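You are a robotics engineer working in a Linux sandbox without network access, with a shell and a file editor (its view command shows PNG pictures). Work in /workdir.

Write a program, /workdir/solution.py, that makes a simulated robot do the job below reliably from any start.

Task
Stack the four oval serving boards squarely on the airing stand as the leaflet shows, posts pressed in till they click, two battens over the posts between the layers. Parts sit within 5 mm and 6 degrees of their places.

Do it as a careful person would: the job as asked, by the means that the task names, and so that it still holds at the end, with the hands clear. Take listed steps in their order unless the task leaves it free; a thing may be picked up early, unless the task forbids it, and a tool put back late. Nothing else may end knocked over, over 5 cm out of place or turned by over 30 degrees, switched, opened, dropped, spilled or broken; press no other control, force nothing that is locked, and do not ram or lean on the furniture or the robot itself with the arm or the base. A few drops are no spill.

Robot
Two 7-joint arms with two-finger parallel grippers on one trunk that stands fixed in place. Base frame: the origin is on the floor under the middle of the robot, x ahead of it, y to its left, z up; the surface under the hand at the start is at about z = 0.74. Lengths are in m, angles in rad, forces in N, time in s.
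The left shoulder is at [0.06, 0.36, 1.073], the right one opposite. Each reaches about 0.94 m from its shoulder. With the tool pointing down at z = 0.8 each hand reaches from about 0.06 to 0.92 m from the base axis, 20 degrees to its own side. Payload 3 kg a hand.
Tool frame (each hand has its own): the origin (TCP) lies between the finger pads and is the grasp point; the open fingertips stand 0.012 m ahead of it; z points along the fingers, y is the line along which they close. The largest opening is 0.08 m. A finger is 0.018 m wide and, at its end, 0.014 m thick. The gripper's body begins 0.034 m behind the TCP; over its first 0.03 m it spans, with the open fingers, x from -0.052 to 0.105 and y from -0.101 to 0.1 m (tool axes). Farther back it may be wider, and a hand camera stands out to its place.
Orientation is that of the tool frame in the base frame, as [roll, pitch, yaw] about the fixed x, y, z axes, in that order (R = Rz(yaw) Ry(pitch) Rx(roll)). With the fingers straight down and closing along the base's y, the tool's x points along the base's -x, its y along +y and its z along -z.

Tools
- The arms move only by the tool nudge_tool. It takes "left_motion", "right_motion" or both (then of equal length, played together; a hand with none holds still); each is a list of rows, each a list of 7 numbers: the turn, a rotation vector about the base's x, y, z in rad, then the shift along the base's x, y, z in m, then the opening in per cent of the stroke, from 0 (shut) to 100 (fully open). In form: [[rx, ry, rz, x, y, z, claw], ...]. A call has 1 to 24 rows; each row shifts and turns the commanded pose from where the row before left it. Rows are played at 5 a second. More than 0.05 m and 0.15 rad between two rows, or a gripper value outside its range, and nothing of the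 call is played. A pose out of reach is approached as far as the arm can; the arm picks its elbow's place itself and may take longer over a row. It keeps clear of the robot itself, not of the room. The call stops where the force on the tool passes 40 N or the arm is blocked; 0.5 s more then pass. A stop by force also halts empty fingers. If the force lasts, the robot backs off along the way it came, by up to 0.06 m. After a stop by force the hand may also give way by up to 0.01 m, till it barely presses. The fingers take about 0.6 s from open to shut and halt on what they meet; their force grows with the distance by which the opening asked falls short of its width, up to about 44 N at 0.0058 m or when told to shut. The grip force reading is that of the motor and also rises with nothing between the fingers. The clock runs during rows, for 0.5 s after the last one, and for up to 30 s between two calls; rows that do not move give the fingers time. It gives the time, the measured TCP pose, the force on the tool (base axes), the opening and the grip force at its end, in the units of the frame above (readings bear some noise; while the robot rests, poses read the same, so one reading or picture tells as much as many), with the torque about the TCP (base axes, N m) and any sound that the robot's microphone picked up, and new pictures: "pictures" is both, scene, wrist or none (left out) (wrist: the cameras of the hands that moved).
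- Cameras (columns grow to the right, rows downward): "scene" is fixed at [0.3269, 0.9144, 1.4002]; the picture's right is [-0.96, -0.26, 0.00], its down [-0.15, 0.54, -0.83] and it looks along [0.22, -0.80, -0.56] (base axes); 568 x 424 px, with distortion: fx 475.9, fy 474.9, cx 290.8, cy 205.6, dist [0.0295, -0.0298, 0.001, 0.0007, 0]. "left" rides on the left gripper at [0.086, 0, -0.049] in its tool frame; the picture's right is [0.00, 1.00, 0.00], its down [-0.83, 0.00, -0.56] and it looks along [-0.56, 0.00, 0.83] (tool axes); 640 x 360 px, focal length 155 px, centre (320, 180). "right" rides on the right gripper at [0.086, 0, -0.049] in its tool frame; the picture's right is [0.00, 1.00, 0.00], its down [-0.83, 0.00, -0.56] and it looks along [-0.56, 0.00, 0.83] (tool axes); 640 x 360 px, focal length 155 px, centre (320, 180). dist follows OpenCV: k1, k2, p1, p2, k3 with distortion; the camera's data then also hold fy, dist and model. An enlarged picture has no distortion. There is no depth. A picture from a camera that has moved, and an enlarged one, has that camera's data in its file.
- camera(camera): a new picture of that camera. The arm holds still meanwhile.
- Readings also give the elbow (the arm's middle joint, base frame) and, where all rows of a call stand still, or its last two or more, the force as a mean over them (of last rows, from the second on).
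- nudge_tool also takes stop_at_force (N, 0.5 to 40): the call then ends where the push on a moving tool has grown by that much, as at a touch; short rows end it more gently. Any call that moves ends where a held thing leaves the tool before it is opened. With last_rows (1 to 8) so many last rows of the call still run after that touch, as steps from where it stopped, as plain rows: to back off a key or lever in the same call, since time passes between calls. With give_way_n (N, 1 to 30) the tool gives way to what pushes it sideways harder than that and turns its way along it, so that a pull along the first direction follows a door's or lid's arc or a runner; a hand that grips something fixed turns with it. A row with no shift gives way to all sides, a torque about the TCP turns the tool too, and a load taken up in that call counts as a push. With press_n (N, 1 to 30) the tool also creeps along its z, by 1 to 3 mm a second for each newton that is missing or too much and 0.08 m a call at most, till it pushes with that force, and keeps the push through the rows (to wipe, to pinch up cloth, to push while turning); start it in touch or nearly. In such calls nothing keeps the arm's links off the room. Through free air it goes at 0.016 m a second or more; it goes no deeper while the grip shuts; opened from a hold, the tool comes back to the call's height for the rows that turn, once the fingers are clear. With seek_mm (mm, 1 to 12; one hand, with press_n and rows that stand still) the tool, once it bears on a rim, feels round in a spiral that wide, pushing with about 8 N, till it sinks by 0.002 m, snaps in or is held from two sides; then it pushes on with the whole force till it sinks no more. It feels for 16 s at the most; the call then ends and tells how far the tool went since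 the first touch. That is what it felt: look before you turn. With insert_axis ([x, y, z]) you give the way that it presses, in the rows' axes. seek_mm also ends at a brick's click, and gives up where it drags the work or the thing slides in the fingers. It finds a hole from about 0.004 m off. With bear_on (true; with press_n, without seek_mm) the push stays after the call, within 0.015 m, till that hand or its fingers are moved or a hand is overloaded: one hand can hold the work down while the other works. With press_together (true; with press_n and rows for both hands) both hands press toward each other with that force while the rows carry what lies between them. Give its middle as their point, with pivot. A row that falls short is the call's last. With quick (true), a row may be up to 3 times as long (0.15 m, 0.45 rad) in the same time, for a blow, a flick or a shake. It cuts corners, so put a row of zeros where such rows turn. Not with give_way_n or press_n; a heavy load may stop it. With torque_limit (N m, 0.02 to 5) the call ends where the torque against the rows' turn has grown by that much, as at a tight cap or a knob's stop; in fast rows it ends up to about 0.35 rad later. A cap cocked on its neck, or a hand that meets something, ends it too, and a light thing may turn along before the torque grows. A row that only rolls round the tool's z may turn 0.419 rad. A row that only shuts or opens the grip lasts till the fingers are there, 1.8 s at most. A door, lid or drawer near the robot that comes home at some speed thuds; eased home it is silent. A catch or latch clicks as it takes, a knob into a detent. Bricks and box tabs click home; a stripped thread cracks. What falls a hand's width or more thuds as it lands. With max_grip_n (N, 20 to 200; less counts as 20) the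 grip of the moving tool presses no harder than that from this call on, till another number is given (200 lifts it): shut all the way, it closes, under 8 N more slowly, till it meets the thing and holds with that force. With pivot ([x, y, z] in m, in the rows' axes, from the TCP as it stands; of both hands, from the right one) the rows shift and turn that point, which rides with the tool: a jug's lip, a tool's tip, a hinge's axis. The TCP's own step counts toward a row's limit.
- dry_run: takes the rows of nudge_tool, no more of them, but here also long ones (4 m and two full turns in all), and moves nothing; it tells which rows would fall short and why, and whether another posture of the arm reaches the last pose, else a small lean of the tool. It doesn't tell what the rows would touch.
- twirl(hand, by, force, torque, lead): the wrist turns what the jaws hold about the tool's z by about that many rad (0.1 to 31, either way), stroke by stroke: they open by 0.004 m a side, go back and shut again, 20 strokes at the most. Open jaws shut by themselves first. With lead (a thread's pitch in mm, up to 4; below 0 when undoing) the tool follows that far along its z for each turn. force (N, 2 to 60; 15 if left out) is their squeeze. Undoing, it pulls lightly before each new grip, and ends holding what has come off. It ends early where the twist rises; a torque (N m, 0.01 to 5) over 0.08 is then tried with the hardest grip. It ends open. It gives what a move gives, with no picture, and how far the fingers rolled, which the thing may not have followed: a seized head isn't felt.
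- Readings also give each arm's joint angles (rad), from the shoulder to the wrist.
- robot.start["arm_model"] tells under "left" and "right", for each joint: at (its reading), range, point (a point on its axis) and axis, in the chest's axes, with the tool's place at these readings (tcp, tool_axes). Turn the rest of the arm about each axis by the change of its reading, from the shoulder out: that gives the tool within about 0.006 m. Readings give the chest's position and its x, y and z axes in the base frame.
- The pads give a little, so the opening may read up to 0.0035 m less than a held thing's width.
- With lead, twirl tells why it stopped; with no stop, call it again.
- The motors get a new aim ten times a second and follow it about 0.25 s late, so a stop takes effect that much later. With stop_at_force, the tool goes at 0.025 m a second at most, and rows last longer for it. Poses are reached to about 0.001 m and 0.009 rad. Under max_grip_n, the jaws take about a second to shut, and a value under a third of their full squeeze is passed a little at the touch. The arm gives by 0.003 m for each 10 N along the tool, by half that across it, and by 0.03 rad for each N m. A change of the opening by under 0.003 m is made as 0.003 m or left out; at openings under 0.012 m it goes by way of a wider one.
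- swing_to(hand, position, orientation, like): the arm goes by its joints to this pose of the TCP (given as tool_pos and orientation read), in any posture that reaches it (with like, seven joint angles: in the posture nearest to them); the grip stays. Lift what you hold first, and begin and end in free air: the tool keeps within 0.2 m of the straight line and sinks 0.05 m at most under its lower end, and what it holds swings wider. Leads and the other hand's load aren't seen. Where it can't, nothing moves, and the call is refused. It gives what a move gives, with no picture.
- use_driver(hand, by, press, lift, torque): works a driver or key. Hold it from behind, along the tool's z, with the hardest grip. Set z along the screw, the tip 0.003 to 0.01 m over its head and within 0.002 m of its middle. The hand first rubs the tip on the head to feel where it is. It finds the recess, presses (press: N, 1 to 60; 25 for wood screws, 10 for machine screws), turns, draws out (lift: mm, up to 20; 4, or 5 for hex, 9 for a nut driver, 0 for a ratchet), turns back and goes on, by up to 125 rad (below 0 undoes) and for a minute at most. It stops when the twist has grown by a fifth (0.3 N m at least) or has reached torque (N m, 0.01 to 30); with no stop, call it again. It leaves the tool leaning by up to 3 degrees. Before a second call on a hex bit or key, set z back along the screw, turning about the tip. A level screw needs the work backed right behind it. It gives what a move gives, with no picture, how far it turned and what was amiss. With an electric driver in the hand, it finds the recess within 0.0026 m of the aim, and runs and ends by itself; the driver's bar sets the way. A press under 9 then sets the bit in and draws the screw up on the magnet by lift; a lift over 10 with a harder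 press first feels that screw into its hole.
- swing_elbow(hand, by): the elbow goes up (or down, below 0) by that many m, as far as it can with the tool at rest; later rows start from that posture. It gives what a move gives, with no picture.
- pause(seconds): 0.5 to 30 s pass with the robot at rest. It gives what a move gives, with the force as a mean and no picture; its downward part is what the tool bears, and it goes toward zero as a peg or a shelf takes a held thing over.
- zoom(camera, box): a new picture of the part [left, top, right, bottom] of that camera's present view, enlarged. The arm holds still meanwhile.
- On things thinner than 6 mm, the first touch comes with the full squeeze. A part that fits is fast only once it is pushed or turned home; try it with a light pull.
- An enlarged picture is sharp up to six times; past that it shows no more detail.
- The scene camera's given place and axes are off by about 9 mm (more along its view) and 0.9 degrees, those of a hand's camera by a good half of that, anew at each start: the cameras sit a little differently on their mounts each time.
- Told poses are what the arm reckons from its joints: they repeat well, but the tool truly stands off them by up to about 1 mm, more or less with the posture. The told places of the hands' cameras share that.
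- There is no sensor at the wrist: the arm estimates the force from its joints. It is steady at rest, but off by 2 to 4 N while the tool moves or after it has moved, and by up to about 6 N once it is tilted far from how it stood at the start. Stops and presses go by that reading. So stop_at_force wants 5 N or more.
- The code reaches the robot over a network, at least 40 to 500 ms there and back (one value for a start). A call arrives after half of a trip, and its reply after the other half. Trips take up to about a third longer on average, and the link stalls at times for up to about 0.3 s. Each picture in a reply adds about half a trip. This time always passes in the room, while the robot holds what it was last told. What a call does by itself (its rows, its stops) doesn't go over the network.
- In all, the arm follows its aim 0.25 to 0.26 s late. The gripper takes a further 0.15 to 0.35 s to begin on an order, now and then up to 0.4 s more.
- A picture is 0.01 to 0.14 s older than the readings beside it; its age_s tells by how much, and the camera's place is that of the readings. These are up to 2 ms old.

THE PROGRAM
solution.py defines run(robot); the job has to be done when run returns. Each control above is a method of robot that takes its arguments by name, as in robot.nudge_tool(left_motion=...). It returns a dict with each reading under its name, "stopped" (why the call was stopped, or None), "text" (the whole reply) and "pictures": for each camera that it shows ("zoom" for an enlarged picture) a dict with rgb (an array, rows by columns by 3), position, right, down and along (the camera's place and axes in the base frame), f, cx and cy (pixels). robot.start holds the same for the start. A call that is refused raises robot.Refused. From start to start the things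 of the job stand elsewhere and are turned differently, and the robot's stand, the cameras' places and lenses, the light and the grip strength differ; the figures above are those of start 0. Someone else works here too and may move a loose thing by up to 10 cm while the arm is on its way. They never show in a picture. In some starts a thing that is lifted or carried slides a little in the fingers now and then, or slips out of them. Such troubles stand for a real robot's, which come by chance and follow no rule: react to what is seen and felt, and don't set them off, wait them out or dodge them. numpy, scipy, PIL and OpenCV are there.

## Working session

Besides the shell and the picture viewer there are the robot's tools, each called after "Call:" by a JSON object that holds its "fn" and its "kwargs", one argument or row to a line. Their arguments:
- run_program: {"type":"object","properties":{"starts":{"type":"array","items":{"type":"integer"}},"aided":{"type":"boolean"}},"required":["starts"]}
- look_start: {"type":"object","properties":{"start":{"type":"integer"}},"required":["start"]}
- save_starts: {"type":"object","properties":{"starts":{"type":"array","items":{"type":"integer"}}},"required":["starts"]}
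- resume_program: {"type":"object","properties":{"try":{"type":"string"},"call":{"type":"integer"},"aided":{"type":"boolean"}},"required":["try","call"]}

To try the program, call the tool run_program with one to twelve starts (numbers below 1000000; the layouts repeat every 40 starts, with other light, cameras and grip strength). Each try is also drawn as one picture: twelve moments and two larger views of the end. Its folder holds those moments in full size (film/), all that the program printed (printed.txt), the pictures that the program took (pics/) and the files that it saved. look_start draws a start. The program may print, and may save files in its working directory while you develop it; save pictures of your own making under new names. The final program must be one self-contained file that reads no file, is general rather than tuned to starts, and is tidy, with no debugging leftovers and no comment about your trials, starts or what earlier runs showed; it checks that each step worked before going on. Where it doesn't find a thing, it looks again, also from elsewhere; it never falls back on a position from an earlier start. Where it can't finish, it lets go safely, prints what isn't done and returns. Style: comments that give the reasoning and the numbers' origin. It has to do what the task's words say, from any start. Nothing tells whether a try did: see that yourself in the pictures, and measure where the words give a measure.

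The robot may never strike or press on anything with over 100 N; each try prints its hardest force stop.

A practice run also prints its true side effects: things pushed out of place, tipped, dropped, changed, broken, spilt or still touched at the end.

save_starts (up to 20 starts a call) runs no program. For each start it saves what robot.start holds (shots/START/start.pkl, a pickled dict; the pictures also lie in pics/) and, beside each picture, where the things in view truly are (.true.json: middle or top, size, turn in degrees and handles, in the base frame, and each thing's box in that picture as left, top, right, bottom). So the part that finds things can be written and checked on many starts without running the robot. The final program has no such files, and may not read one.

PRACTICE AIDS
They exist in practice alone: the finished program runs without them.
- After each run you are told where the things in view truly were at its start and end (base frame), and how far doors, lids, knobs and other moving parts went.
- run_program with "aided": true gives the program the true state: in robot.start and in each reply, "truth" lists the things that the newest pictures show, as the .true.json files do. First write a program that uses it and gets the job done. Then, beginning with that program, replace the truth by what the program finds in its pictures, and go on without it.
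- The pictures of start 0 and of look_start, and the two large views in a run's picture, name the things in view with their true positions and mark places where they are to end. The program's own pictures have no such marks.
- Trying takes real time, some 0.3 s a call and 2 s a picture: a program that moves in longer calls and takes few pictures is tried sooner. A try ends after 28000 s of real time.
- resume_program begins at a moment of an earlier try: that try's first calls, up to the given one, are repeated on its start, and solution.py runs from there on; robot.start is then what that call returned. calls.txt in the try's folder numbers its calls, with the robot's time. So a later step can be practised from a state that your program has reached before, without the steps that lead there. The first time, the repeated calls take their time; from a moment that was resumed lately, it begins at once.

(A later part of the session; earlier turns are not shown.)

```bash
                                  cv2.INTER_LINEAR, borderMode=cv2.BORDER_REPLICATE) for s in (-1, 1))
        fall[mine] = inner - outer
    return fall


def edges_near(view, points, normals, colours, reach):
    """For each outline point: the offset in pixels of the best edge within reach (m), and its strength."""
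    span = np.maximum(2.0, reach * view.f / view.depth(points))[:, None]
    steps = np.linspace(-1, 1, 41)
    offsets = span * steps
    pixels = view.project(points)[:, None] + offsets[..., None] * normals[:, None]
    fall = tone_falls(view, pixels, np.maximum(1.0, span / 20) * normals, colours)
    best = (np.minimum(fall, 0.25) * (1 - 0.4 * steps ** 2) + 0.1 * fall).argmax(1)
    near = np.abs(offsets - offsets[np.arange(len(best)), best, None]) <= np.maximum(2.0, span / 10)
    peak = (fall * near).max(1)
    weight = (np.maximum(fall - 0.7 * peak[:, None], 0) + 1e-12) * near
    return (weight * offsets).sum(1) / weight.sum(1), peak


def fit_shape(views, shape, guess, spread, reaches, in_front=()):
    """Fit a shape's outline to the edges in the views, searched within each of the reaches (m) in
    turn. spread tells how far its pose may be off the guess: three shifts (m) and three turns (rad)
    in its own axes. Returns the pose and the share of the outline that lies on an edge."""
    spread = np.array(spread, float)
    free = np.diag(spread)[spread > 0]
    p, share = np.zeros(len(free)), 0.0
    for reach in reaches:
        T, matches, total = guess @ twist(p @ free), [], 0
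        for view in views:
            points, normals, colours = outline(view, placed(T, shape) + hiders(in_front) + view.fingers)
            if len(points) == 0:
                continue
            offsets, strength = edges_near(view, points, normals, colours, reach)
            total += len(points)
            points, normals, offsets = (values[strength > 0.05] for values in (points, normals, offsets))
            matches.append((view, apply(inv(T), points), normals * view.depth(points)[:, None] / view.f,
                            view.project(points) + offsets[:, None] * normals))
        if sum(len(match[1]) for match in matches) < 10:
            return guess, 0.0

        def misses(q):
            pose = guess @ twist(q @ free)
            return np.concatenate([np.sum((view.project(apply(pose, local)) - seen) * across, 1)
                                   for view, local, across, seen in matches])

        # Reweighted least squares: edges that belong to other things lose their say. Neighbouring
        # points err alike, so the whole outline counts as 30 measurements.
        tolerance = reach / 4
        for _ in range(4):
            miss = misses(p)
            weight = 1 / (1 + (miss / tolerance) ** 2) / tolerance ** 2 * 30 / len(miss)
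            J = np.column_stack([(misses(p + 1e-3 * d) - miss) / 1e-3 for d in np.eye(len(p))])
            p = p - np.linalg.solve(J.T @ (weight[:, None] * J) + np.eye(len(p)), J.T @ (weight * miss) + p)
        share = np.sum(np.abs(misses(p)) < max(2 * tolerance, 0.0006)) / total
    return guess @ twist(p @ free), share


def search_shape(view, shape, guess):
    """The level pose within 12 cm and 40 degrees of the guess where the outline shows best."""
    points, normals, colours = outline(view, placed(guess, shape) + view.fingers, spacing=12.0)
    if len(points) == 0:
        return guess
    local, across = apply(inv(guess), points), normals * 0.004 * view.f / view.depth(points)[:, None]
    shifts = level_grid(np.eye(4), 0.12, 0.12, 0.004).reshape(-1, 3)
    best, most = guess, 0.0
    for yaw in np.arange(-40, 41, 2.5):
        T = guess @ turn("z", yaw)
        falls = tone_falls(view, view.project(apply(T, local)[:, None] + shifts), across, colours)
        scores = np.clip(falls, -0.2, 0.2).mean(0)
        if scores.max() > most:
            best, most = shift(*shifts[scores.argmax()]) @ T, scores.max()
    return best
EOF
rm dev/p4_holes.py dev/p5_fit.py
cat > dev/p5_find.py <<'EOF'


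# ----------------------------------------------------------------------------
# Finding things. Colours are in units of the table's grey.
# ----------------------------------------------------------------------------
def is_blue(colour):
    return (colour[..., 2] > 1.12 * colour[..., 0]) & (colour[..., 2] > 0.25)


def is_pale_wood(colour):
    return (colour[..., 0] > 1.3 * colour[..., 2]) & (colour[..., 1] > 0.68 * colour[..., 0]) & (colour[..., 0] > 0.6)


# Kinds of hole: the height of the rim, the diameter and the material round it.
SOCKET = TABLE + RAIL_TOP, SOCKET_D, is_blue
BATTEN_HOLE = TABLE + BATTEN[2], BATTEN_HOLE_D, is_pale_wood


def peaks(score, floor, size):
    """Indices of the local maxima above a floor, the highest first."""
    score = score.astype(np.float32)
    found = np.argwhere((score > floor) & (score == cv2.dilate(score, np.ones((size, size), np.uint8))))
    return [tuple(index) for index in found[np.argsort(-score[tuple(found.T)])]]


def dark_spots(view, z, diameter, is_material):
    """Middles of round dark spots of this diameter in a material whose top is at height z."""
    grid = level_grid(flat(0.58, view.pose[1, 3], 0, z), 0.38, 0.42, diameter / 8)
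    image = view.sample(view.balanced, grid)
    radius = np.hypot(*np.mgrid[-7:8, -7:8])
    disc, rim = (np.float32(m) / m.sum() for m in (radius < 3, (radius > 4.7) & (radius < 6.3)))
    beside = cv2.filter2D(image, -1, rim)
    light = image.sum(2)
    # Against the dimmest part of the rim, so that edges and corners give nothing.
    dimmest = cv2.erode(cv2.GaussianBlur(light, (0, 0), 0.8), np.uint8(rim > 0))
    depth = (dimmest - cv2.filter2D(light, -1, disc)) / (beside.sum(2) + 0.05) * is_material(beside)
    return [grid[index] for index in peaks(depth, 0.12, 9)[:40]]


def hole_middle(view, guess, diameter):
    """The middle of a level round hole near the guess, from its rim; None if there is no such rim."""
    light = view.balanced.sum(2)
    out = ring(1, 0)
    middle = np.array(guess, float)
    for reach in (0.6, 0.4, 0.25):
        radii = diameter / 2 * np.linspace(1 - reach, 1 + reach, 61)
        profiles = view.sample(light, middle + out[:, None] * radii[:, None])
        rise = np.maximum(np.gradient(cv2.GaussianBlur(profiles, (7, 1), 0), axis=1), 0)
        rise = np.maximum(rise - 0.6 * rise.max(1, keepdims=True), 0) + 1e-9
        rim = rise @ radii / rise.sum(1)
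        fit = least_squares(lambda p: out[:, :2] @ p[:2] + p[2] - rim, [0, 0, diameter / 2], loss="cauchy", f_scale=2e-4)
        middle[:2] += fit.x[:2]
    round_enough = np.percentile(np.abs(fit.fun), 70) < 0.0005 and abs(2 * fit.x[2] / diameter - 1) < 0.15
    return middle if round_enough else None


def round_holes(view, z, diameter, is_material):
    middles = [hole_middle(view, spot, diameter) for spot in dark_spots(view, z, diameter, is_material)]
    return [middle for middle in middles if middle is not None]


def find_stand(view):
    """The empty stand, from its square of sockets; the outline then tells which way the rails run."""
    spots = np.array(dark_spots(view, *SOCKET))
    best, most = None, 0.4
    for a, b in permutations(spots, 2):
        side = np.cross(UP, b - a)
        if abs(norm(side) - HOLE_X - HOLE_Y) < 0.012 and all(
                norm(spots - corner - side, axis=1).min() < 0.012 for corner in (a, b)):
            guess = flat(*(a + b + side)[:2] / 2, direction(b - a))
            pose, share = fit_shape([view], STAND_SHAPE, guess, [0.003, 0.003, 0, 0, 0, 0.03], [0.006, 0.003])
            if share > most:
                best, most = pose, share
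    return best


def find_posts(views):
    """Posts that stand in the holder: pale upright stripes that end at the right height in all views."""
    grid = level_grid(flat(0.66, 0.12, 0, POST_FOOT + POST_LEN), 0.3, 0.4, 0.002)
    scores = []
    for view in views:
        side = np.cross(UP, grid - view.pose[:3, 3])
        side *= 0.011 / norm(side, axis=2, keepdims=True)

        def stripe(z):
            left, middle, right = (view.sample(view.tones["pale"], grid + z * UP + s * side) for s in (-1, 0, 1))
            return np.clip((middle - np.maximum(left, right)) / 0.2, 0, 1)

        scores.append(np.mean([stripe(z) for z in np.linspace(-0.008, -0.07, 6)], 0) - 0.5 * stripe(0.014))
    posts = []
    for index in peaks(cv2.GaussianBlur(np.min(scores, 0), (0, 0), 1.5), 0.3, 15)[:10]:
        pose, share = fit_post(views, flat(*grid[index][:2], 0, POST_FOOT))
        if share > 0.4 and all(apart(pose, other) > 0.025 for other in posts):
            posts.append(pose)
    return posts


def fit_post(views, guess):
    """A post in the holder, from its upper part, which shows against the table."""
    return fit_shape(views, post_shape(0.06), guess, [0.005, 0.005, 0, 0, 0, 0], [0.008, 0.004, 0.002])


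def find_battens(view):
    """Battens that lie on the table, the nearest first: pairs of holes with pale wood between them."""
    spots = dark_spots(view, *BATTEN_HOLE)
    battens = []
    for a, b in combinations(spots, 2):
        if abs(norm(b - a) - 2 * HOLE_Y) < 0.008:
            guess = flat(*(a + b)[:2] / 2, direction(b - a), TABLE + BATTEN[2] / 2)
            strip = level_grid(guess @ shift(z=BATTEN[2] / 2), 0.07, 0.007, 0.007)
            if is_pale_wood(view.sample(view.balanced, strip)).mean() > 0.9:
                pose, share = fit_batten(view, guess)
                if share > 0.4:
                    battens.append(pose)
    return sorted(battens, key=lambda pose: pose[0, 3])


def fit_batten(view, guess):
    return fit_shape([view], BATTEN_SHAPE, guess, [0.003, 0.003, 0, 0, 0, 0.03], [0.005, 0.0025, 0.0015])


def room_behind(view, batten):
    """How far the leaflet's white foot is from a batten's middle line, on the side away from the robot."""
    away = flat(*batten[:2, 3], wrap(direction(batten[:2, 1]), 180))
    colours = view.sample(view.balanced, level_grid(away, 0.12, 0.06, 0.002))
    neutral = (colours[..., 0] < 1.2 * colours[..., 2]) & (colours[..., 2] > 0.3)
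    if not neutral[:, :60].any():
        return 0.12
    white = neutral & (colours[..., 2] > 1.35 * np.median(colours[:, :60, 2][neutral[:, :60]]))
    beyond = np.nonzero(white[:, 68:].mean(0) > 0.25)[0]
    return 0.016 + 0.002 * beyond[0] if len(beyond) > 2 else 0.12


def on_edge(x, y, yaw):
    """A board in the rack: its y is up, and its large face looks to the right of the yaw."""
    return flat(x, y, yaw, RACK_MIDDLE) @ turn("x", 90)


def find_boards(views):
    """Boards on edge in the rack, the nearest first. A board's middle plane is dark wood in every
    view, and the air beside it and beyond its ends is not."""
    cell, reach = 0.003, 64
    grid = level_grid(flat(0.62, 0.42, 0, RACK_MIDDLE), 0.42, 0.42, cell)
    slices = []
    for height, half in ((0.068, 0.07), (0.05, 0.125), (0.02, 0.148)):
        darkness = [view.sample(view.tones["dark"], grid + height * UP, outside=-1) for view in views]
        slices.append((np.clip((np.min(darkness, 0) + 0.55) / 0.25, 0, 1), half))
    y, x = np.mgrid[-reach:reach + 1, -reach:reach + 1] * cell
    yaws, scores = np.arange(-180, 0, 2.0), []
    for yaw in np.radians(yaws):
        along, across = np.abs(x * np.cos(yaw) + y * np.sin(yaw)), np.abs(y * np.cos(yaw) - x * np.sin(yaw))
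        score = 0
        for dark, half in slices:
            wood = (along < half) & (across < 0.004)
            sides = (along < half) & (np.abs(across - RACK_PITCH / 2) < 0.004)
            ends = (np.abs(along - 0.18) < 0.01) & (across < 0.004)
            score += cv2.filter2D(dark, -1, np.float32(wood / wood.sum() - 0.4 * sides / sides.sum() - 0.2 * ends / ends.sum()))
        scores.append(score / len(slices))
    boards = []
    for index in peaks(np.max(scores, 0), 0.55, 7)[:16]:
        guess = on_edge(*grid[index][:2], yaws[np.argmax([score[index] for score in scores])])
        if all(abs(apply(inv(other), guess[:3, 3])[2]) > 0.04 for other in boards):
            boards.append(guess)
    return sorted(boards, key=lambda pose: pose[0, 3])


def fit_board_on_edge(view, guess):
    return fit_shape([view], BOARD_SHAPE, guess, [0.01, 0, 0.006, 0.005, 0.05, 0], [0.014, 0.007, 0.003, 0.002])
EOF
sed -i 's/^from functools import cached_property$/from functools import cached_property\nfrom itertools import combinations, permutations/' dev/p1_base.py
cat > dev/off.py <<'EOF'
import pickle,glob,json,sys,time,types
for _p in sorted(glob.glob('/workdir/dev/p[0-9]_*.py')): exec(compile(open(_p).read(),_p,'exec'))
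from PIL import Image
np.set_printoptions(precision=4,suppress=True,linewidth=200)
def load(f):
    v=View.__new__(View); v.fingers=[]; d=pickle.load(open(f,'rb')); d.pop('tones',0); d.pop('balanced',0); v.__dict__.update(d); return v
def draw(v,shape,k=1,gamma=1):
    im=cv2.resize((255*(v.rgb/255.)**gamma).astype(np.uint8),None,fx=k,fy=k,interpolation=cv2.INTER_CUBIC)
    P,N,C=outline(v,shape+v.fingers)
    for u in v.project(P): cv2.circle(im,tuple(np.round((u+.5)*k-.5).astype(int)),0 if k==1 else 1,(0,255,0),-1)
    return im
def show(ims,n,f='/tmp/a.png'):
    H=max(i.shape[0] for i in ims); W=max(i.shape[1] for i in ims)
    m=np.zeros((H*((len(ims)+n-1)//n),W*n,3),np.uint8)
    for k,i in enumerate(ims): m[k//n*H:k//n*H+i.shape[0],k%n*W:k%n*W+i.shape[1]]=i if i.ndim==3 else i[...,None]
    Image.fromarray(m).save(f)
def start(s): return pickle.load(open(f'/workdir/shots/{s}/start.pkl','rb'))
def start_view(s,side):
    S=start(s); e=Eye(Arm(None,side,S),S['pictures'][side]); v=View(S['pictures'][side],e); e.learn_grey(v); return v
def truth(s):
    T={}
    for c in ['scene','left','right']:
        for t in json.load(open(f'/workdir/shots/{s}/pics/000_{c}.true.json'))['things']: T[(t['name'],tuple(t['centre']))]=t
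    o={}
    for k in sorted(T): o.setdefault(k[0],[]).append(T[k])
    return o
exec(open('/workdir/dev/chain.py').read())
EOF
cat > /tmp/t.py <<'EOF'
exec(open('/workdir/dev/off.py').read())
t=time.time(); V=[load(f'/workdir/runs/009_start0/hold{i}.pkl') for i in (0,1)]
print([p[:2,3] for p in find_posts(V)],time.time()-t)
t=time.time(); V=[load(f'/workdir/runs/010_start0/rack{i}.pkl') for i in (0,1)]
print([(p[:2,3],direction(p[:2,0])) for p in find_boards(V)],time.time()-t)
print([(p[:2,3],direction(p[:2,0])) for p in find_boards(V[1:])],time.time()-t)
for s in range(0,40,2):
    T=truth(s); l=start_view(s,'left'); r=start_view(s,'right')
    t=time.time(); st=find_stand(l); t1=time.time(); B=find_battens(r); t2=time.time()
    ts=T['airing stand'][0]
    print(s,None if st is None else ((st[:2,3]-ts['centre'][:2]).round(3),round(wrap(direction(st[:2,0])-ts['yaw'],180))),len(B),[round(room_behind(r,b),3) for b in B],round(t1-t,1),round(t2-t1,1))
EOF
python3 /tmp/t.py
```

```text
[array([0.7677, 0.1419]), array([0.7705, 0.092 ]), array([0.7737, 0.0422]), array([ 0.7761, -0.008 ])] 0.3684566020965576
[(array([0.56 , 0.426]), np.float64(-100.0)), (array([0.614, 0.411]), np.float64(-100.0)), (array([0.665, 0.384]), np.float64(-102.0)), (array([0.926, 0.474]), np.float64(-96.00000000000001)), (array([0.95 , 0.594]), np.float64(-126.0)), (array([0.986, 0.312]), np.float64(-98.00000000000001))] 1.2034528255462646
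[(array([0.5  , 0.402]), np.float64(-102.0)), (array([0.566, 0.45 ]), np.float64(-96.00000000000001)), (array([0.614, 0.411]), np.float64(-100.0)), (array([0.668, 0.387]), np.float64(-102.0)), (array([0.926, 0.474]), np.float64(-96.00000000000001)), (array([0.959, 0.618]), np.float64(-130.0)), (array([0.998, 0.318]), np.float64(-96.00000000000001))] 2.547302007675171
0 (array([-0.002, -0.006]), 0) 5 [0.12, 0.12, 0.12, np.float64(0.092), np.float64(0.04)] 0.2 0.1
2 (array([0.009, 0.001]), 0) 5 [0.12, 0.12, 0.12, np.float64(0.11), np.float64(0.058)] 0.2 0.1
4 (array([-0.003, -0.006]), 0) 6 [0.12, 0.12, 0.12, 0.12, np.float64(0.09), np.float64(0.038)] 0.1 0.1
6 (array([-0.008, -0.006]), 0) 3 [0.12, 0.12, 0.12] 0.1 0.1
8 (array([-0.   , -0.015]), 0) 6 [0.12, 0.12, 0.12, 0.12, np.float64(0.1), np.float64(0.048)] 0.1 0.1
10 None 4 [0.12, 0.12, 0.12, np.float64(0.04)] 0.1 0.1
12 (array([ 0.004, -0.001]), 0) 4 [0.12, 0.12, 0.12, np.float64(0.054)] 0.1 0.1
14 (array([ 0.003, -0.006]), 0) 5 [0.12, 0.12, 0.12, np.float64(0.098), np.float64(0.036)] 0.2 0.1
16 (array([ 0.005, -0.004]), 89) 5 [0.12, 0.12, 0.12, 0.12, np.float64(0.04)] 0.2 0.2
18 (array([0.001, 0.007]), -1) 4 [0.12, 0.12, 0.12, np.float64(0.114)] 0.2 0.1
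20 None 4 [0.12, 0.12, 0.12, np.float64(0.096)] 0.2 0.1
22 None 4 [0.12, 0.12, 0.12, np.float64(0.042)] 0.1 0.1
24 (array([ 0.005, -0.005]), 90) 5 [0.12, 0.12, 0.12, np.float64(0.1), np.float64(0.046)] 0.1 0.1
26 (array([-0.001, -0.002]), 1) 5 [0.12, 0.12, 0.12, 0.12, np.float64(0.054)] 0.1 0.1
28 (array([-0.005, -0.   ]), 0) 5 [0.12, 0.12, 0.12, np.float64(0.086), np.float64(0.04)] 0.1 0.1
30 (array([ 0.002, -0.009]), 0) 6 [0.12, 0.12, 0.12, 0.12, np.float64(0.092), np.float64(0.038)] 0.1 0.1
32 (array([0.003, 0.001]), 0) 6 [0.12, 0.12, 0.12, 0.12, np.float64(0.098), np.float64(0.046)] 0.1 0.1
34 (array([ 0.008, -0.001]), 1) 4 [0.12, 0.12, 0.12, 0.12] 0.1 0.1
36 (array([0.004, 0.001]), 1) 5 [0.12, 0.12, 0.12, np.float64(0.1), np.float64(0.05)] 0.1 0.1
38 None 4 [0.12, 0.12, 0.12, 0.12] 0.1 0.2
```

```bash
cd /workdir && ls . dev runs && cat dev/p1_base.py dev/p2_arm.py
```

```text
.:
__pycache__
dev
pics
runs
shots
solution.py
start0

dev:
chain.py
dbg.py
e1.py
e2.py
e3.py
e4.py
e5.py
e6.py
e7.py
geo.py
lib0.py
mk.sh
mont.py
off.py
old
p1_base.py
p2_arm.py
p3_eye.py
p4_fit.py
p5_find.py
x0.py

runs:
003_start4
004_start4
005_start0
006_start0
007_start0
008_start0
009_start0
010_start0
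011_start0
012_start0
013_start0
"""Stack four serving boards on the airing stand: four posts, then boards with two battens between.

The left hand presses the posts in and lays the boards; either hand threads the battens. Things are
found in the hand cameras' pictures by fitting their known shapes, and looked at again just before
they are touched, since they may have been moved or may have slid in the fingers.
"""
from functools import cached_property
from itertools import combinations, permutations

import cv2
import numpy as np
from scipy.optimize import least_squares
from scipy.spatial.transform import Rotation

# ----------------------------------------------------------------------------
# Sizes of the kit in metres, measured in calibrated close-up pictures.
# Stand frame: origin on the table under its middle, x along the boards, y along the rails.
# ----------------------------------------------------------------------------
TABLE = 0.74
RAIL_TOP = 0.042
HOLE_X, HOLE_Y = 0.085, 0.0865
CORNERS = np.array([[-1, 1], [1, 1], [-1, -1], [1, -1]]) * [HOLE_X, HOLE_Y]
SOCKET_D, BATTEN_HOLE_D = 0.0108, 0.0158
POST_R, POST_LEN, PEG_LEN = 0.007, 0.159, 0.015
POST_FOOT = TABLE + 0.007                               # the end of a post's peg in the holder
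POST_TOP = TABLE + RAIL_TOP - PEG_LEN + POST_LEN        # the top of a post that has clicked home
BATTEN = np.array([0.208, 0.026, 0.020])
BOARD = np.array([0.320, 0.154, 0.018])
RACK_MIDDLE = TABLE + 0.092                             # the middle of a board on edge in the rack
RACK_PITCH = 0.058
LAYERS = 4
UP = np.array([0.0, 0.0, 1.0])


def level(layer):
    """Height above the table of the underside of a layer's board (the lowest is layer 0)."""
    return RAIL_TOP + layer * (BOARD[2] + BATTEN[2])


class Trouble(Exception):
    """A step could not be done."""


# ----------------------------------------------------------------------------
# Poses: 4 x 4 matrices. Angles given to these helpers are in degrees.
# ----------------------------------------------------------------------------
inv = np.linalg.inv
norm = np.linalg.norm


def shift(x=0.0, y=0.0, z=0.0):
    T = np.eye(4)
    T[:3, 3] = x, y, z
    return T


def turn(axis, degrees):
    T = np.eye(4)
    T[:3, :3] = Rotation.from_euler(axis, degrees, degrees=True).as_matrix()
    return T


def flat(x, y, yaw, z=TABLE):
    """The pose of a thing that lies level."""
    return shift(x, y, z) @ turn("z", yaw)


def twist(v):
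    """A pose from three shifts and a rotation vector."""
    T = shift(*v[:3])
    T[:3, :3] = Rotation.from_rotvec(v[3:6]).as_matrix()
    return T


def apply(T, points):
    return np.asarray(points, float) @ T[:3, :3].T + T[:3, 3]


def direction(v):
    return np.degrees(np.arctan2(v[1], v[0]))


def wrap(angle, period=360.0):
    return (angle + period / 2) % period - period / 2


def between(A, B):
    """Rotation vector and shift, in base axes, that lead from pose A to pose B."""
    return Rotation.from_matrix(B[:3, :3] @ A[:3, :3].T).as_rotvec(), B[:3, 3] - A[:3, 3]


def apart(A, B):
    return norm(B[:3, 3] - A[:3, 3])


def at_height(T, z):
    return shift(z=z - T[2, 3]) @ T


def hand_down(point, heading=0.0, lean=0.0):
    """Fingers down. At heading 0 the camera is on the robot's side and the jaws close along y.
    A positive lean (about the closing line) lowers the camera and points the fingers away from it."""
    return shift(*point) @ turn("z", heading) @ np.diag([-1.0, 1, -1, 1]) @ turn("y", -lean)


def heading_of(T):
    return direction(T[:2, 1]) - 90


def box(x, y, z):
    return np.array([[a, b, c] for a in x for b in y for c in z], float)


def around(point, radius, below=0.0, above=0.0):
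    return np.asarray(point) + box((-radius, radius), (-radius, radius), (-below, above))


# ----------------------------------------------------------------------------
# The arms
# ----------------------------------------------------------------------------
STROKE = 0.08
CRUISE = 0.99       # an empty hand, or one with a batten, passes 4 cm over the posts
HIGH = 1.09         # a post or a board hangs 0.14 m under the grasp point


class Arm:
    """One arm with its gripper. Rows are relative to the commanded pose, so that is tracked as aim."""

    def __init__(self, robot, side, readings):
        self.robot, self.side, self.readings = robot, side, readings
        self.sign = 1 if side == "left" else -1
        self.shoulder = np.array([0.06, 0.36 * self.sign, 1.073])
        self.aim = self.pose
        self.gap = min(self.opening, STROKE)
        self.heard = ""

    @property
    def pose(self):
        T = shift(*self.readings[self.side + "_tool_pos"])
        T[:3, :3] = Rotation.from_euler("xyz", self.readings[self.side + "_orientation"]).as_matrix()
        return T

    @property
    def opening(self):
        return self.readings[self.side + "_opening"]

    def holds(self, width):
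        """The pads give, so the opening may read up to 3.5 mm under a held thing's width."""
        return width - 0.004 < self.opening < width + 0.003

    # What the arm can reach

    def bearing(self, point):
        return direction(np.asarray(point)[:2] - self.shoulder[:2])

    def slack(self, T):
        """How far the arm is from being stretched. From the arm's model: the last joint lies 0.21 m
        behind the grasp point and 0.088 m beside the wrist, which gets 0.719 m from the shoulder."""
        way = T[:3, 3] - 0.21 * T[:3, 2] - self.shoulder
        along = way @ T[:3, 2]
        return 0.719 - np.hypot(along, norm(way - along * T[:3, 2]) - 0.088)

    def roll(self, T):
        """About the last joint's angle for a hand that points down; it runs from -209 to 119 degrees."""
        return wrap(self.sign * (heading_of(T) - self.bearing(T[:3, 3])) + 45) - 45

    def can_take(self, *poses):
        return all(self.slack(T) > 0.004 and -196 < self.roll(T) < 108 for T in poses)

    def within_reach(self, T):
        """The pose, drawn level toward the shoulder if it is too far."""
        inward = np.append(self.shoulder[:2] - T[:2, 3], 0)
        for _ in range(60):
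            if self.slack(T) < 0.004:
                T = shift(*0.004 * inward / norm(inward)) @ T
        return T

    # Moving

    def play(self, rows, **options):
        reply = self.robot.nudge_tool(**{self.side + "_motion": rows}, **options)
        self.readings.update(reply)
        self.heard += " ".join(line for line in reply["text"].splitlines() if line.startswith("heard"))
        return reply

    def rows(self, goals, step, gaps=None):
        """Rows along straight lines through the goals; a row turns 3 rad for each metre it may go."""
        rows, last, gap = [], self.aim, self.gap
        for k, goal in enumerate(goals):
            spin, way = between(last, goal)
            count = int(max(1, np.ceil(max(norm(way), norm(spin) / 3) / step)))
            new_gap = gap if gaps is None else gaps[k]
            for width in np.linspace(gap, new_gap, count + 1)[1:]:
                rows.append([float(v) for v in (*spin / count, *way / count, np.clip(100 * width / STROKE, 0, 100))])
            last, gap = goal, new_gap
        return rows

    def run(self, goals, step, gaps=None, **options):
        """Go through the goals; tells whether the arm got to the end."""
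        rows = self.rows(goals, step, gaps)
        for first in range(0, len(rows), 24):
            part = rows[first:first + 24]
            reply = self.play(part, **options)
            self.gap = part[-1][6] * STROKE / 100
            if reply["stopped"] or "out of reach" in reply["text"]:
                self.aim = self.pose
                return False
        self.aim = goals[-1]
        return True

    def move(self, *goals, step=0.04, gaps=None):
        """A move through free air. The arm settles within 3 mm of its aim; more means that the aim has
        been reset by a stop, and the rest is made up."""
        for _ in range(3):
            if not self.run(goals, step, gaps):
                raise Trouble(f"the {self.side} arm was stopped on its way")
            spin, way = between(self.pose, self.aim)
            if norm(way) < 0.0035 and norm(spin) < 0.02:
                return
            goals, gaps, self.aim = goals[-1:], None, self.pose

    def feel(self, goal, force=7, step=0.002):
        """Move slowly till something is in the way; returns the distance left. The force reading
        wanders by 2 to 4 N in motion, so a stop counts only when a fresh start gains nothing."""
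        left = apart(self.pose, goal)
        while not self.run([goal], step, stop_at_force=force):
            before, left = left, apart(self.pose, goal)
            if left < 0.002 or before - left < 0.002:
                return left
        return 0.0

    def trim(self, local, target):
        """Bring a point of the tool frame over a target. The joints move in steps of about 1 mm at
        the tool, so the corrections are damped and half a millimetre has to do."""
        for gain in (1.0, 0.7, 0.5, 0.4):
            miss = target - apply(self.pose, local)
            if norm(miss[:2]) < 0.0005 and abs(miss[2]) < 0.0012:
                return
            self.move(shift(*gain * miss) @ self.aim)

    def grip(self, gap):
        self.gap = gap
        self.play([[0.0] * 6 + [100 * gap / STROKE]] * 2)

    def route(self, goal, height):
        """Waypoints up to a height and across to over the goal, the hand turning the way its joint allows."""
        first, last = (self.within_reach(at_height(T, max(height, T[2, 3]))) for T in (self.aim, goal))
        by = self.sign * (self.roll(last) - self.roll(first)) + self.bearing(last[:3, 3]) - self.bearing(first[:3, 3])
        if abs(by) < 120:
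            return [first, last]
        middle = turn("z", by / 2) @ first
        middle[:3, 3] = (first[:3, 3] + last[:3, 3]) / 2
        return [first, self.within_reach(middle), last]

    def travel(self, goal, height=CRUISE, gap=None, step=0.045):
        way = self.route(goal, height) + [goal]
        self.move(*way, step=step, gaps=None if gap is None else [self.gap] + [gap] * (len(way) - 1))

    def park(self):
        """Near its own shoulder, clear of all that the other arm does."""
        goal = hand_down([0.38, 0.48 * self.sign, 1.12])
        if apart(self.aim, goal) > 0.01:
            self.travel(goal, HIGH)


def hand_points(gap):
    """Points on the outside of the hand, in the tool frame, as far as it comes near things."""
    fingers = [box((-0.009, 0, 0.009), s * (gap / 2 + np.array(y)), z) for s in (-1, 1)
               for y, z in (((0, 0.014), (0.012, -0.011)), ((0.026,), (-0.025,)))]
    body = box((-0.03, 0, 0.029), np.linspace(-0.1, 0.1, 21), (-0.034, -0.06, -0.09))
    lump = box((-0.04, -0.052), (-0.0175, 0, 0.0175), (-0.046, -0.086))
    stalk = [box((x,), (-0.008, 0, 0.008), (z,)) for x, z in np.linspace((0.03, -0.09), (0.094, -0.048), 17)]
    camera = [box((x,), (-0.016, 0, 0.016), (z,)) for x, z in ((0.094, -0.048), (0.103, -0.06), (0.112, -0.073))]
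    wrist = [ring(r, z) for r, z in ((0.045, -0.107), (0.048, -0.15), (0.065, -0.2), (0.065, -0.26))]
    return np.vstack([*fingers, body, lump, *stalk, *camera, *wrist])


def ring(radius, z):
    angles = np.linspace(0, 2 * np.pi, 24, endpoint=False)
    return np.column_stack([radius * np.cos(angles), radius * np.sin(angles), np.full(24, z)])


def clearance(points, obstacles):
    """The least distance from points to obstacles: (level pose, half length, half width, top)."""
    least = 1.0
    for pose, half_x, half_y, top in obstacles:
        beyond = np.column_stack([np.abs(apply(inv(pose), points)[:, :2]) - [half_x, half_y], points[:, 2] - top])
        least = min(least, (norm(np.maximum(beyond, 0), axis=1) + np.minimum(beyond.max(1), 0)).min())
    return least
```

```bash
cd /workdir && cat dev/p3_eye.py dev/p4_fit.py
```

```text
# ----------------------------------------------------------------------------
# The hand cameras
# ----------------------------------------------------------------------------
def camera_pose(picture):
    T = shift(*picture["position"])
    T[:3, :3] = Rotation.from_matrix(np.column_stack([picture[k] for k in ("right", "down", "along")])).as_matrix()
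    return T


class View:
    """A picture with its pinhole camera; pixel k has its middle at coordinate k."""

    def __init__(self, picture, eye):
        self.rgb = np.asarray(picture["rgb"])
        self.f = picture["f"]
        self.centre = np.array([picture["cx"], picture["cy"]]) - 0.5
        self.told = camera_pose(picture)
        self.pose = self.told @ twist(eye.mount_error)
        self.tool = self.told @ inv(eye.mount)
        self.fingers = placed(self.tool, finger_shape(eye.arm.opening))
        self.grey = eye.grey

    def project(self, points):
        local = (np.asarray(points, float) - self.pose[:3, 3]) @ self.pose[:3, :3]
        return self.centre + self.f * local[..., :2] / np.maximum(local[..., 2:], 1e-3)

    def depth(self, points):
        return (points - self.pose[:3, 3]) @ self.pose[:3, 2]

    def sample(self, image, points, outside=0):
        """Values of an image at points in space (a 2-D array of them)."""
        return cv2.remap(image, self.project(points).astype(np.float32), None, cv2.INTER_LINEAR, borderValue=outside)

    @cached_property
    def balanced(self):
        """The picture in units of the table's grey, which takes out brightness and colour cast."""
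        return cv2.GaussianBlur(self.rgb.astype(np.float32), (0, 0), 0.7) / self.grey

    @cached_property
    def tones(self):
        """For each colour of the kit an image that is higher on it than on what lies round it."""
        r, g, b = cv2.split(self.balanced)
        return {"pale": r + 0.5 * g - 1.5 * b, "blue": 2.5 * (b - r), "dark": 0.6 * r - g - 0.6 * b}


def level_grid(frame, half_x, half_y, cell):
    """Points on the xy plane of a frame, rows along its y and columns along its x."""
    x, y = np.meshgrid(np.arange(-half_x, half_x + cell / 2, cell), np.arange(-half_y, half_y + cell / 2, cell))
    return apply(frame, np.stack([x, y, 0 * x], -1))


class Eye:
    """The camera of one hand, with what has been learnt about its mount and its colours."""

    def __init__(self, arm, picture):
        self.arm = arm
        self.mount = inv(arm.pose) @ camera_pose(picture)
        self.mount_error = np.zeros(6)
        self.grey = np.ones(3, np.float32)
        self.f, self.centre = picture["f"], np.array([picture["cx"], picture["cy"]])
        self.size = np.array(np.shape(picture["rgb"])[1::-1])

    def look(self, points=None):
        """A picture; enlarged on the given points, if any."""
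        robot, side = self.arm.robot, self.arm.side
        if points is not None:
            local = apply(inv(self.arm.pose @ self.mount @ twist(self.mount_error)), np.reshape(points, (-1, 3)))
            pixels = np.clip(self.centre + self.f * local[:, :2] / np.maximum(local[:, 2:], 0.01), 0, self.size)
            low, high = pixels.min(0), pixels.max(0)
            part = max(((high - low) / self.size).max(), 1 / 6)      # six times is the sharpest
            if part < 0.9:
                corner = np.clip((low + high - part * self.size) / 2, 0, (1 - part) * self.size)
                area = [float(v) for v in (*corner, *(corner + part * self.size - 1e-6))]
                return View(robot.zoom(camera=side, box=area)["pictures"]["zoom"], self)
        return View(robot.camera(camera=side)["pictures"][side], self)

    def aimed(self, target, heading, lean, distance):
        """The hand's pose that has the target 15 degrees above the picture's middle, clear of the
        fingers. The camera looks 34 degrees off the fingers, so a lean of -19 looks straight down."""
        T = hand_down([0, 0, 0], heading, lean)
        camera = T @ self.mount @ turn("x", 15)
        return shift(*(target - camera[:3, 3] - distance * camera[:3, 2])) @ T

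    def go_over(self, target, height):
        """Bring the camera over a target, looking straight down, with whatever heading reaches best."""
        poses = [self.aimed(target, self.arm.bearing(target) + self.arm.sign * by, -19, height) for by in (70, 0, -70, -150)]
        self.arm.travel(self.arm.within_reach(next((T for T in poses if self.arm.can_take(T)), poses[-1])))

    def learn_grey(self, view):
        """The table's colour is the median of the near-neutral colours on the work area."""
        area = level_grid(flat(0.56, view.pose[1, 3], 0), 0.24, 0.4, 0.005)
        values = view.sample(view.rgb.astype(np.float32), area).reshape(-1, 3)
        values = values[(values.min(1) > 20) & (values.max(1) < 1.4 * values.min(1))]
        if len(values):
            self.grey = view.grey = np.median(values, 0).astype(np.float32)

    def calibrate(self, target):
        """Learn how the camera sits on its mount (it is off by about 5 mm and 0.5 degrees): holes
        near the target have to come out at the same places when seen from all sides."""
        sightings = []
        for by, lean in ((80, 0), (80, 30), (0, 30), (0, 5), (-80, 0), (-80, 30)):
            pose = self.aimed(target, self.arm.bearing(target) + self.arm.sign * by, lean, 0.28 + lean / 500)
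            if self.arm.can_take(pose):
                self.arm.travel(pose)
                view = self.look(around(target, 0.11))
                holes = [h for kind in (SOCKET, BATTEN_HOLE) for h in round_holes(view, *kind) if norm(h - target) < 0.17]
                if len(holes) > 2:
                    sightings.append((view, np.array(holes)))
        if len(sightings) < 4:
            raise Trouble(f"the {self.arm.side} camera sees too few holes to be calibrated on")
        self.mount_error = fit_mount(sightings, self.mount_error)


def fit_mount(sightings, start):
    """The mount error that makes the holes of any two views agree (to 0.4 mm, as the arm's poses do)."""
    rays = [(holes - view.pose[:3, 3]) @ view.pose[:3, :3] for view, holes in sightings]

    def places(error):
        found = []
        for (view, holes), local in zip(sightings, rays):
            pose = view.told @ twist(error)
            way = local @ pose[:3, :3].T
            found.append((pose[:3, 3] + way * (holes[:, 2:] - pose[2, 3]) / way[:, 2:])[:, :2])
        return np.vstack(found)

    error, spread = start, np.array([0.004] * 3 + [0.007] * 3)
    for near, loss in ((0.025, "soft_l1"), (0.004, "cauchy")):
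        xy = places(error)
        a, b = np.nonzero(np.triu(norm(xy[:, None] - xy, axis=2) < near, 1))

        def misfits(p):
            xy = places(p)
            return np.r_[(xy[a] - xy[b]).ravel() / 0.001, p / spread]

        error = least_squares(misfits, error, loss=loss, x_scale=1e-3).x
    return error


# ----------------------------------------------------------------------------
# Shapes, as lists of (convex point set, colour), and fitting their outlines to pictures
# ----------------------------------------------------------------------------
def placed(T, shape):
    return [(apply(T, points), colour) for points, colour in shape]


def hiders(shape):
    return [(points, None) for points, _ in shape]


def board_shape():
    """Origin in its middle, z toward the large face. Three lobes each way; the underside is undercut."""
    lobes = [[(0, 77), (35, 76.4), (70, 74), (100, 68.8), (112, 61.4)],
             [(112, 61.4), (122, 60.2), (136.4, 53.4), (143.6, 42.4), (146.4, 30)],
             [(146.4, 30), (154, 25.6), (159, 14), (160, 0)]]
    profile = [(2, 9), (0, 7), (0, 2.5), (4, -4), (11, -9)]     # inset and height, mm
    return [(np.array([[sx * x * (1 - inset / 160), sy * y * (1 - inset / 77), z] for x, y in lobe
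                       for inset, z in profile for sx in (-1, 1) for sy in (-1, 1)]) / 1000, "dark")
            for lobe in lobes]


def post_shape(start):
    """The part of a post from this far above the end of its peg, where its origin is."""
    return [(np.vstack([ring(POST_R, start), ring(POST_R, POST_LEN - 0.01), ring(0.0035, POST_LEN)]), "pale")]


POST_SHAPE = [(np.vstack([ring(0.005, 0), ring(0.005, PEG_LEN)]), "pale")] + post_shape(PEG_LEN)
BOARD_SHAPE = board_shape()
BATTEN_SHAPE = [(box(*np.outer(BATTEN, (-0.5, 0.5))), "pale")]
STAND_SHAPE = [(box((-0.11, 0.11), (-0.105, 0.105), (0, 0.02)), "blue"),
               (box((-0.1, -0.07), (-0.105, 0.105), (0.02, RAIL_TOP)), "blue"),
               (box((0.07, 0.1), (-0.105, 0.105), (0.02, RAIL_TOP)), "blue")]


def finger_shape(opening):
    """The fingers and the palm in the tool frame, as things that hide others."""
    shape = [(box((-0.03, 0.028), (-0.1, 0.1), (-0.036, -0.04)), None)]
    for s in (-1, 1):
        a = s * opening / 2
        shape.append((box((-0.011, 0.011), (a - s * 0.002, a + s * 0.016), (-0.011, 0.013)), None))
        shape.append((np.vstack([box((-0.012, 0.012), (a + s * 0.005, a + s * 0.017), (-0.008,)),
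                                 box((-0.013, 0.013), (a + s * 0.008, a + s * 0.028), (-0.024, -0.036))]), None))
    return shape


def outline(view, shape, spacing=5.0):
    """Points on the visible outline of a shape (later parts lie in front), their outward
    directions in the picture, and their colours. Parts of colour None only hide others."""
    height, width = view.rgb.shape[:2]
    labels = np.full((height, width), -1, np.int32)
    points, normals, owners = [np.zeros((0, 3))], [np.zeros((0, 2))], [np.zeros(0, int)]
    for index, (corners, colour) in enumerate(shape):
        corners = corners[view.depth(corners) > 0.008]
        if len(corners) < 4:
            continue
        pixels, depth = view.project(corners), view.depth(corners)
        hull = cv2.convexHull(pixels.astype(np.float32), returnPoints=False)[:, 0]
        cv2.fillConvexPoly(labels, np.round(pixels[hull] * 8).astype(np.int32), index, shift=3)
        if colour is None:
            continue
        a, b = hull, np.roll(hull, -1)
        sides = pixels[b] - pixels[a]
        ends = np.cumsum(norm(sides, axis=1))
        along = np.arange(spacing / 2, ends[-1], spacing)
        k = np.searchsorted(ends, along)
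        length = norm(sides[k], axis=1)
        part = 1 - (ends[k] - along) / length
        part = part * depth[a[k]] / (part * depth[a[k]] + (1 - part) * depth[b[k]])     # undo the perspective
        points.append(corners[a[k]] + part[:, None] * (corners[b[k]] - corners[a[k]]))
        normals.append(sides[k][:, ::-1] * [1, -1] / length[:, None])
        owners.append(np.full(len(k), index))
    points, normals, owners = np.vstack(points), np.vstack(normals), np.concatenate(owners)
    pixels = view.project(points)
    inside = np.all((pixels > 5) & (pixels < [width - 6, height - 6]), axis=1)
    points, normals, owners, pixels = points[inside], normals[inside], owners[inside], pixels[inside]
    colours = np.array([str(colour) for _, colour in shape] + [""])
    inner, outer = (labels[tuple(np.round(pixels + d * normals).astype(int).T[::-1])] for d in (-2, 2.5))
    seen = (colours[inner] == colours[owners]) & (colours[outer] != colours[owners]) & (outer < owners)
    return points[seen], normals[seen], colours[owners[seen]]


def tone_falls(view, pixels, across, colours):
    """How far the tone of each row's colour falls from pixels - across to pixels + across."""
    fall = np.zeros(pixels.shape[:2], np.float32)
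    for colour in set(colours):
        mine = colours == colour
        inner, outer = (cv2.remap(view.tones[colour], (pixels[mine] + s * across[mine, None]).astype(np.float32), None,
                                  cv2.INTER_LINEAR, borderMode=cv2.BORDER_REPLICATE) for s in (-1, 1))
        fall[mine] = inner - outer
    return fall


def edges_near(view, points, normals, colours, reach):
    """For each outline point: the offset in pixels of the best edge within reach (m), and its strength."""
    span = np.maximum(2.0, reach * view.f / view.depth(points))[:, None]
    steps = np.linspace(-1, 1, 41)
    offsets = span * steps
    pixels = view.project(points)[:, None] + offsets[..., None] * normals[:, None]
    fall = tone_falls(view, pixels, np.maximum(1.0, span / 20) * normals, colours)
    best = (np.minimum(fall, 0.25) * (1 - 0.4 * steps ** 2) + 0.1 * fall).argmax(1)
    near = np.abs(offsets - offsets[np.arange(len(best)), best, None]) <= np.maximum(2.0, span / 10)
    peak = (fall * near).max(1)
    weight = (np.maximum(fall - 0.7 * peak[:, None], 0) + 1e-12) * near
    return (weight * offsets).sum(1) / weight.sum(1), peak


def fit_shape(views, shape, guess, spread, reaches, in_front=()):
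    """Fit a shape's outline to the edges in the views, searched within each of the reaches (m) in
    turn. spread tells how far its pose may be off the guess: three shifts (m) and three turns (rad)
    in its own axes. Returns the pose and the share of the outline that lies on an edge."""
    spread = np.array(spread, float)
    free = np.diag(spread)[spread > 0]
    p, share = np.zeros(len(free)), 0.0
    for reach in reaches:
        T, matches, total = guess @ twist(p @ free), [], 0
        for view in views:
            points, normals, colours = outline(view, placed(T, shape) + hiders(in_front) + view.fingers)
            if len(points) == 0:
                continue
            offsets, strength = edges_near(view, points, normals, colours, reach)
            total += len(points)
            points, normals, offsets = (values[strength > 0.05] for values in (points, normals, offsets))
            matches.append((view, apply(inv(T), points), normals * view.depth(points)[:, None] / view.f,
                            view.project(points) + offsets[:, None] * normals))
        if sum(len(match[1]) for match in matches) < 10:
            return guess, 0.0

        def misses(q):
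            pose = guess @ twist(q @ free)
            return np.concatenate([np.sum((view.project(apply(pose, local)) - seen) * across, 1)
                                   for view, local, across, seen in matches])

        # Reweighted least squares: edges that belong to other things lose their say. Neighbouring
        # points err alike, so the whole outline counts as 30 measurements.
        tolerance = reach / 4
        for _ in range(4):
            miss = misses(p)
            weight = 1 / (1 + (miss / tolerance) ** 2) / tolerance ** 2 * 30 / len(miss)
            J = np.column_stack([(misses(p + 1e-3 * d) - miss) / 1e-3 for d in np.eye(len(p))])
            p = p - np.linalg.solve(J.T @ (weight[:, None] * J) + np.eye(len(p)), J.T @ (weight * miss) + p)
        share = np.sum(np.abs(misses(p)) < max(2 * tolerance, 0.0006)) / total
    return guess @ twist(p @ free), share


def search_shape(view, shape, guess):
    """The level pose within 12 cm and 40 degrees of the guess where the outline shows best."""
    points, normals, colours = outline(view, placed(guess, shape) + view.fingers, spacing=12.0)
    if len(points) == 0:
        return guess
    local, across = apply(inv(guess), points), normals * 0.004 * view.f / view.depth(points)[:, None]
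    shifts = level_grid(np.eye(4), 0.12, 0.12, 0.004).reshape(-1, 3)
    best, most = guess, 0.0
    for yaw in np.arange(-40, 41, 2.5):
        T = guess @ turn("z", yaw)
        falls = tone_falls(view, view.project(apply(T, local)[:, None] + shifts), across, colours)
        scores = np.clip(falls, -0.2, 0.2).mean(0)
        if scores.max() > most:
            best, most = shift(*shifts[scores.argmax()]) @ T, scores.max()
    return best
```

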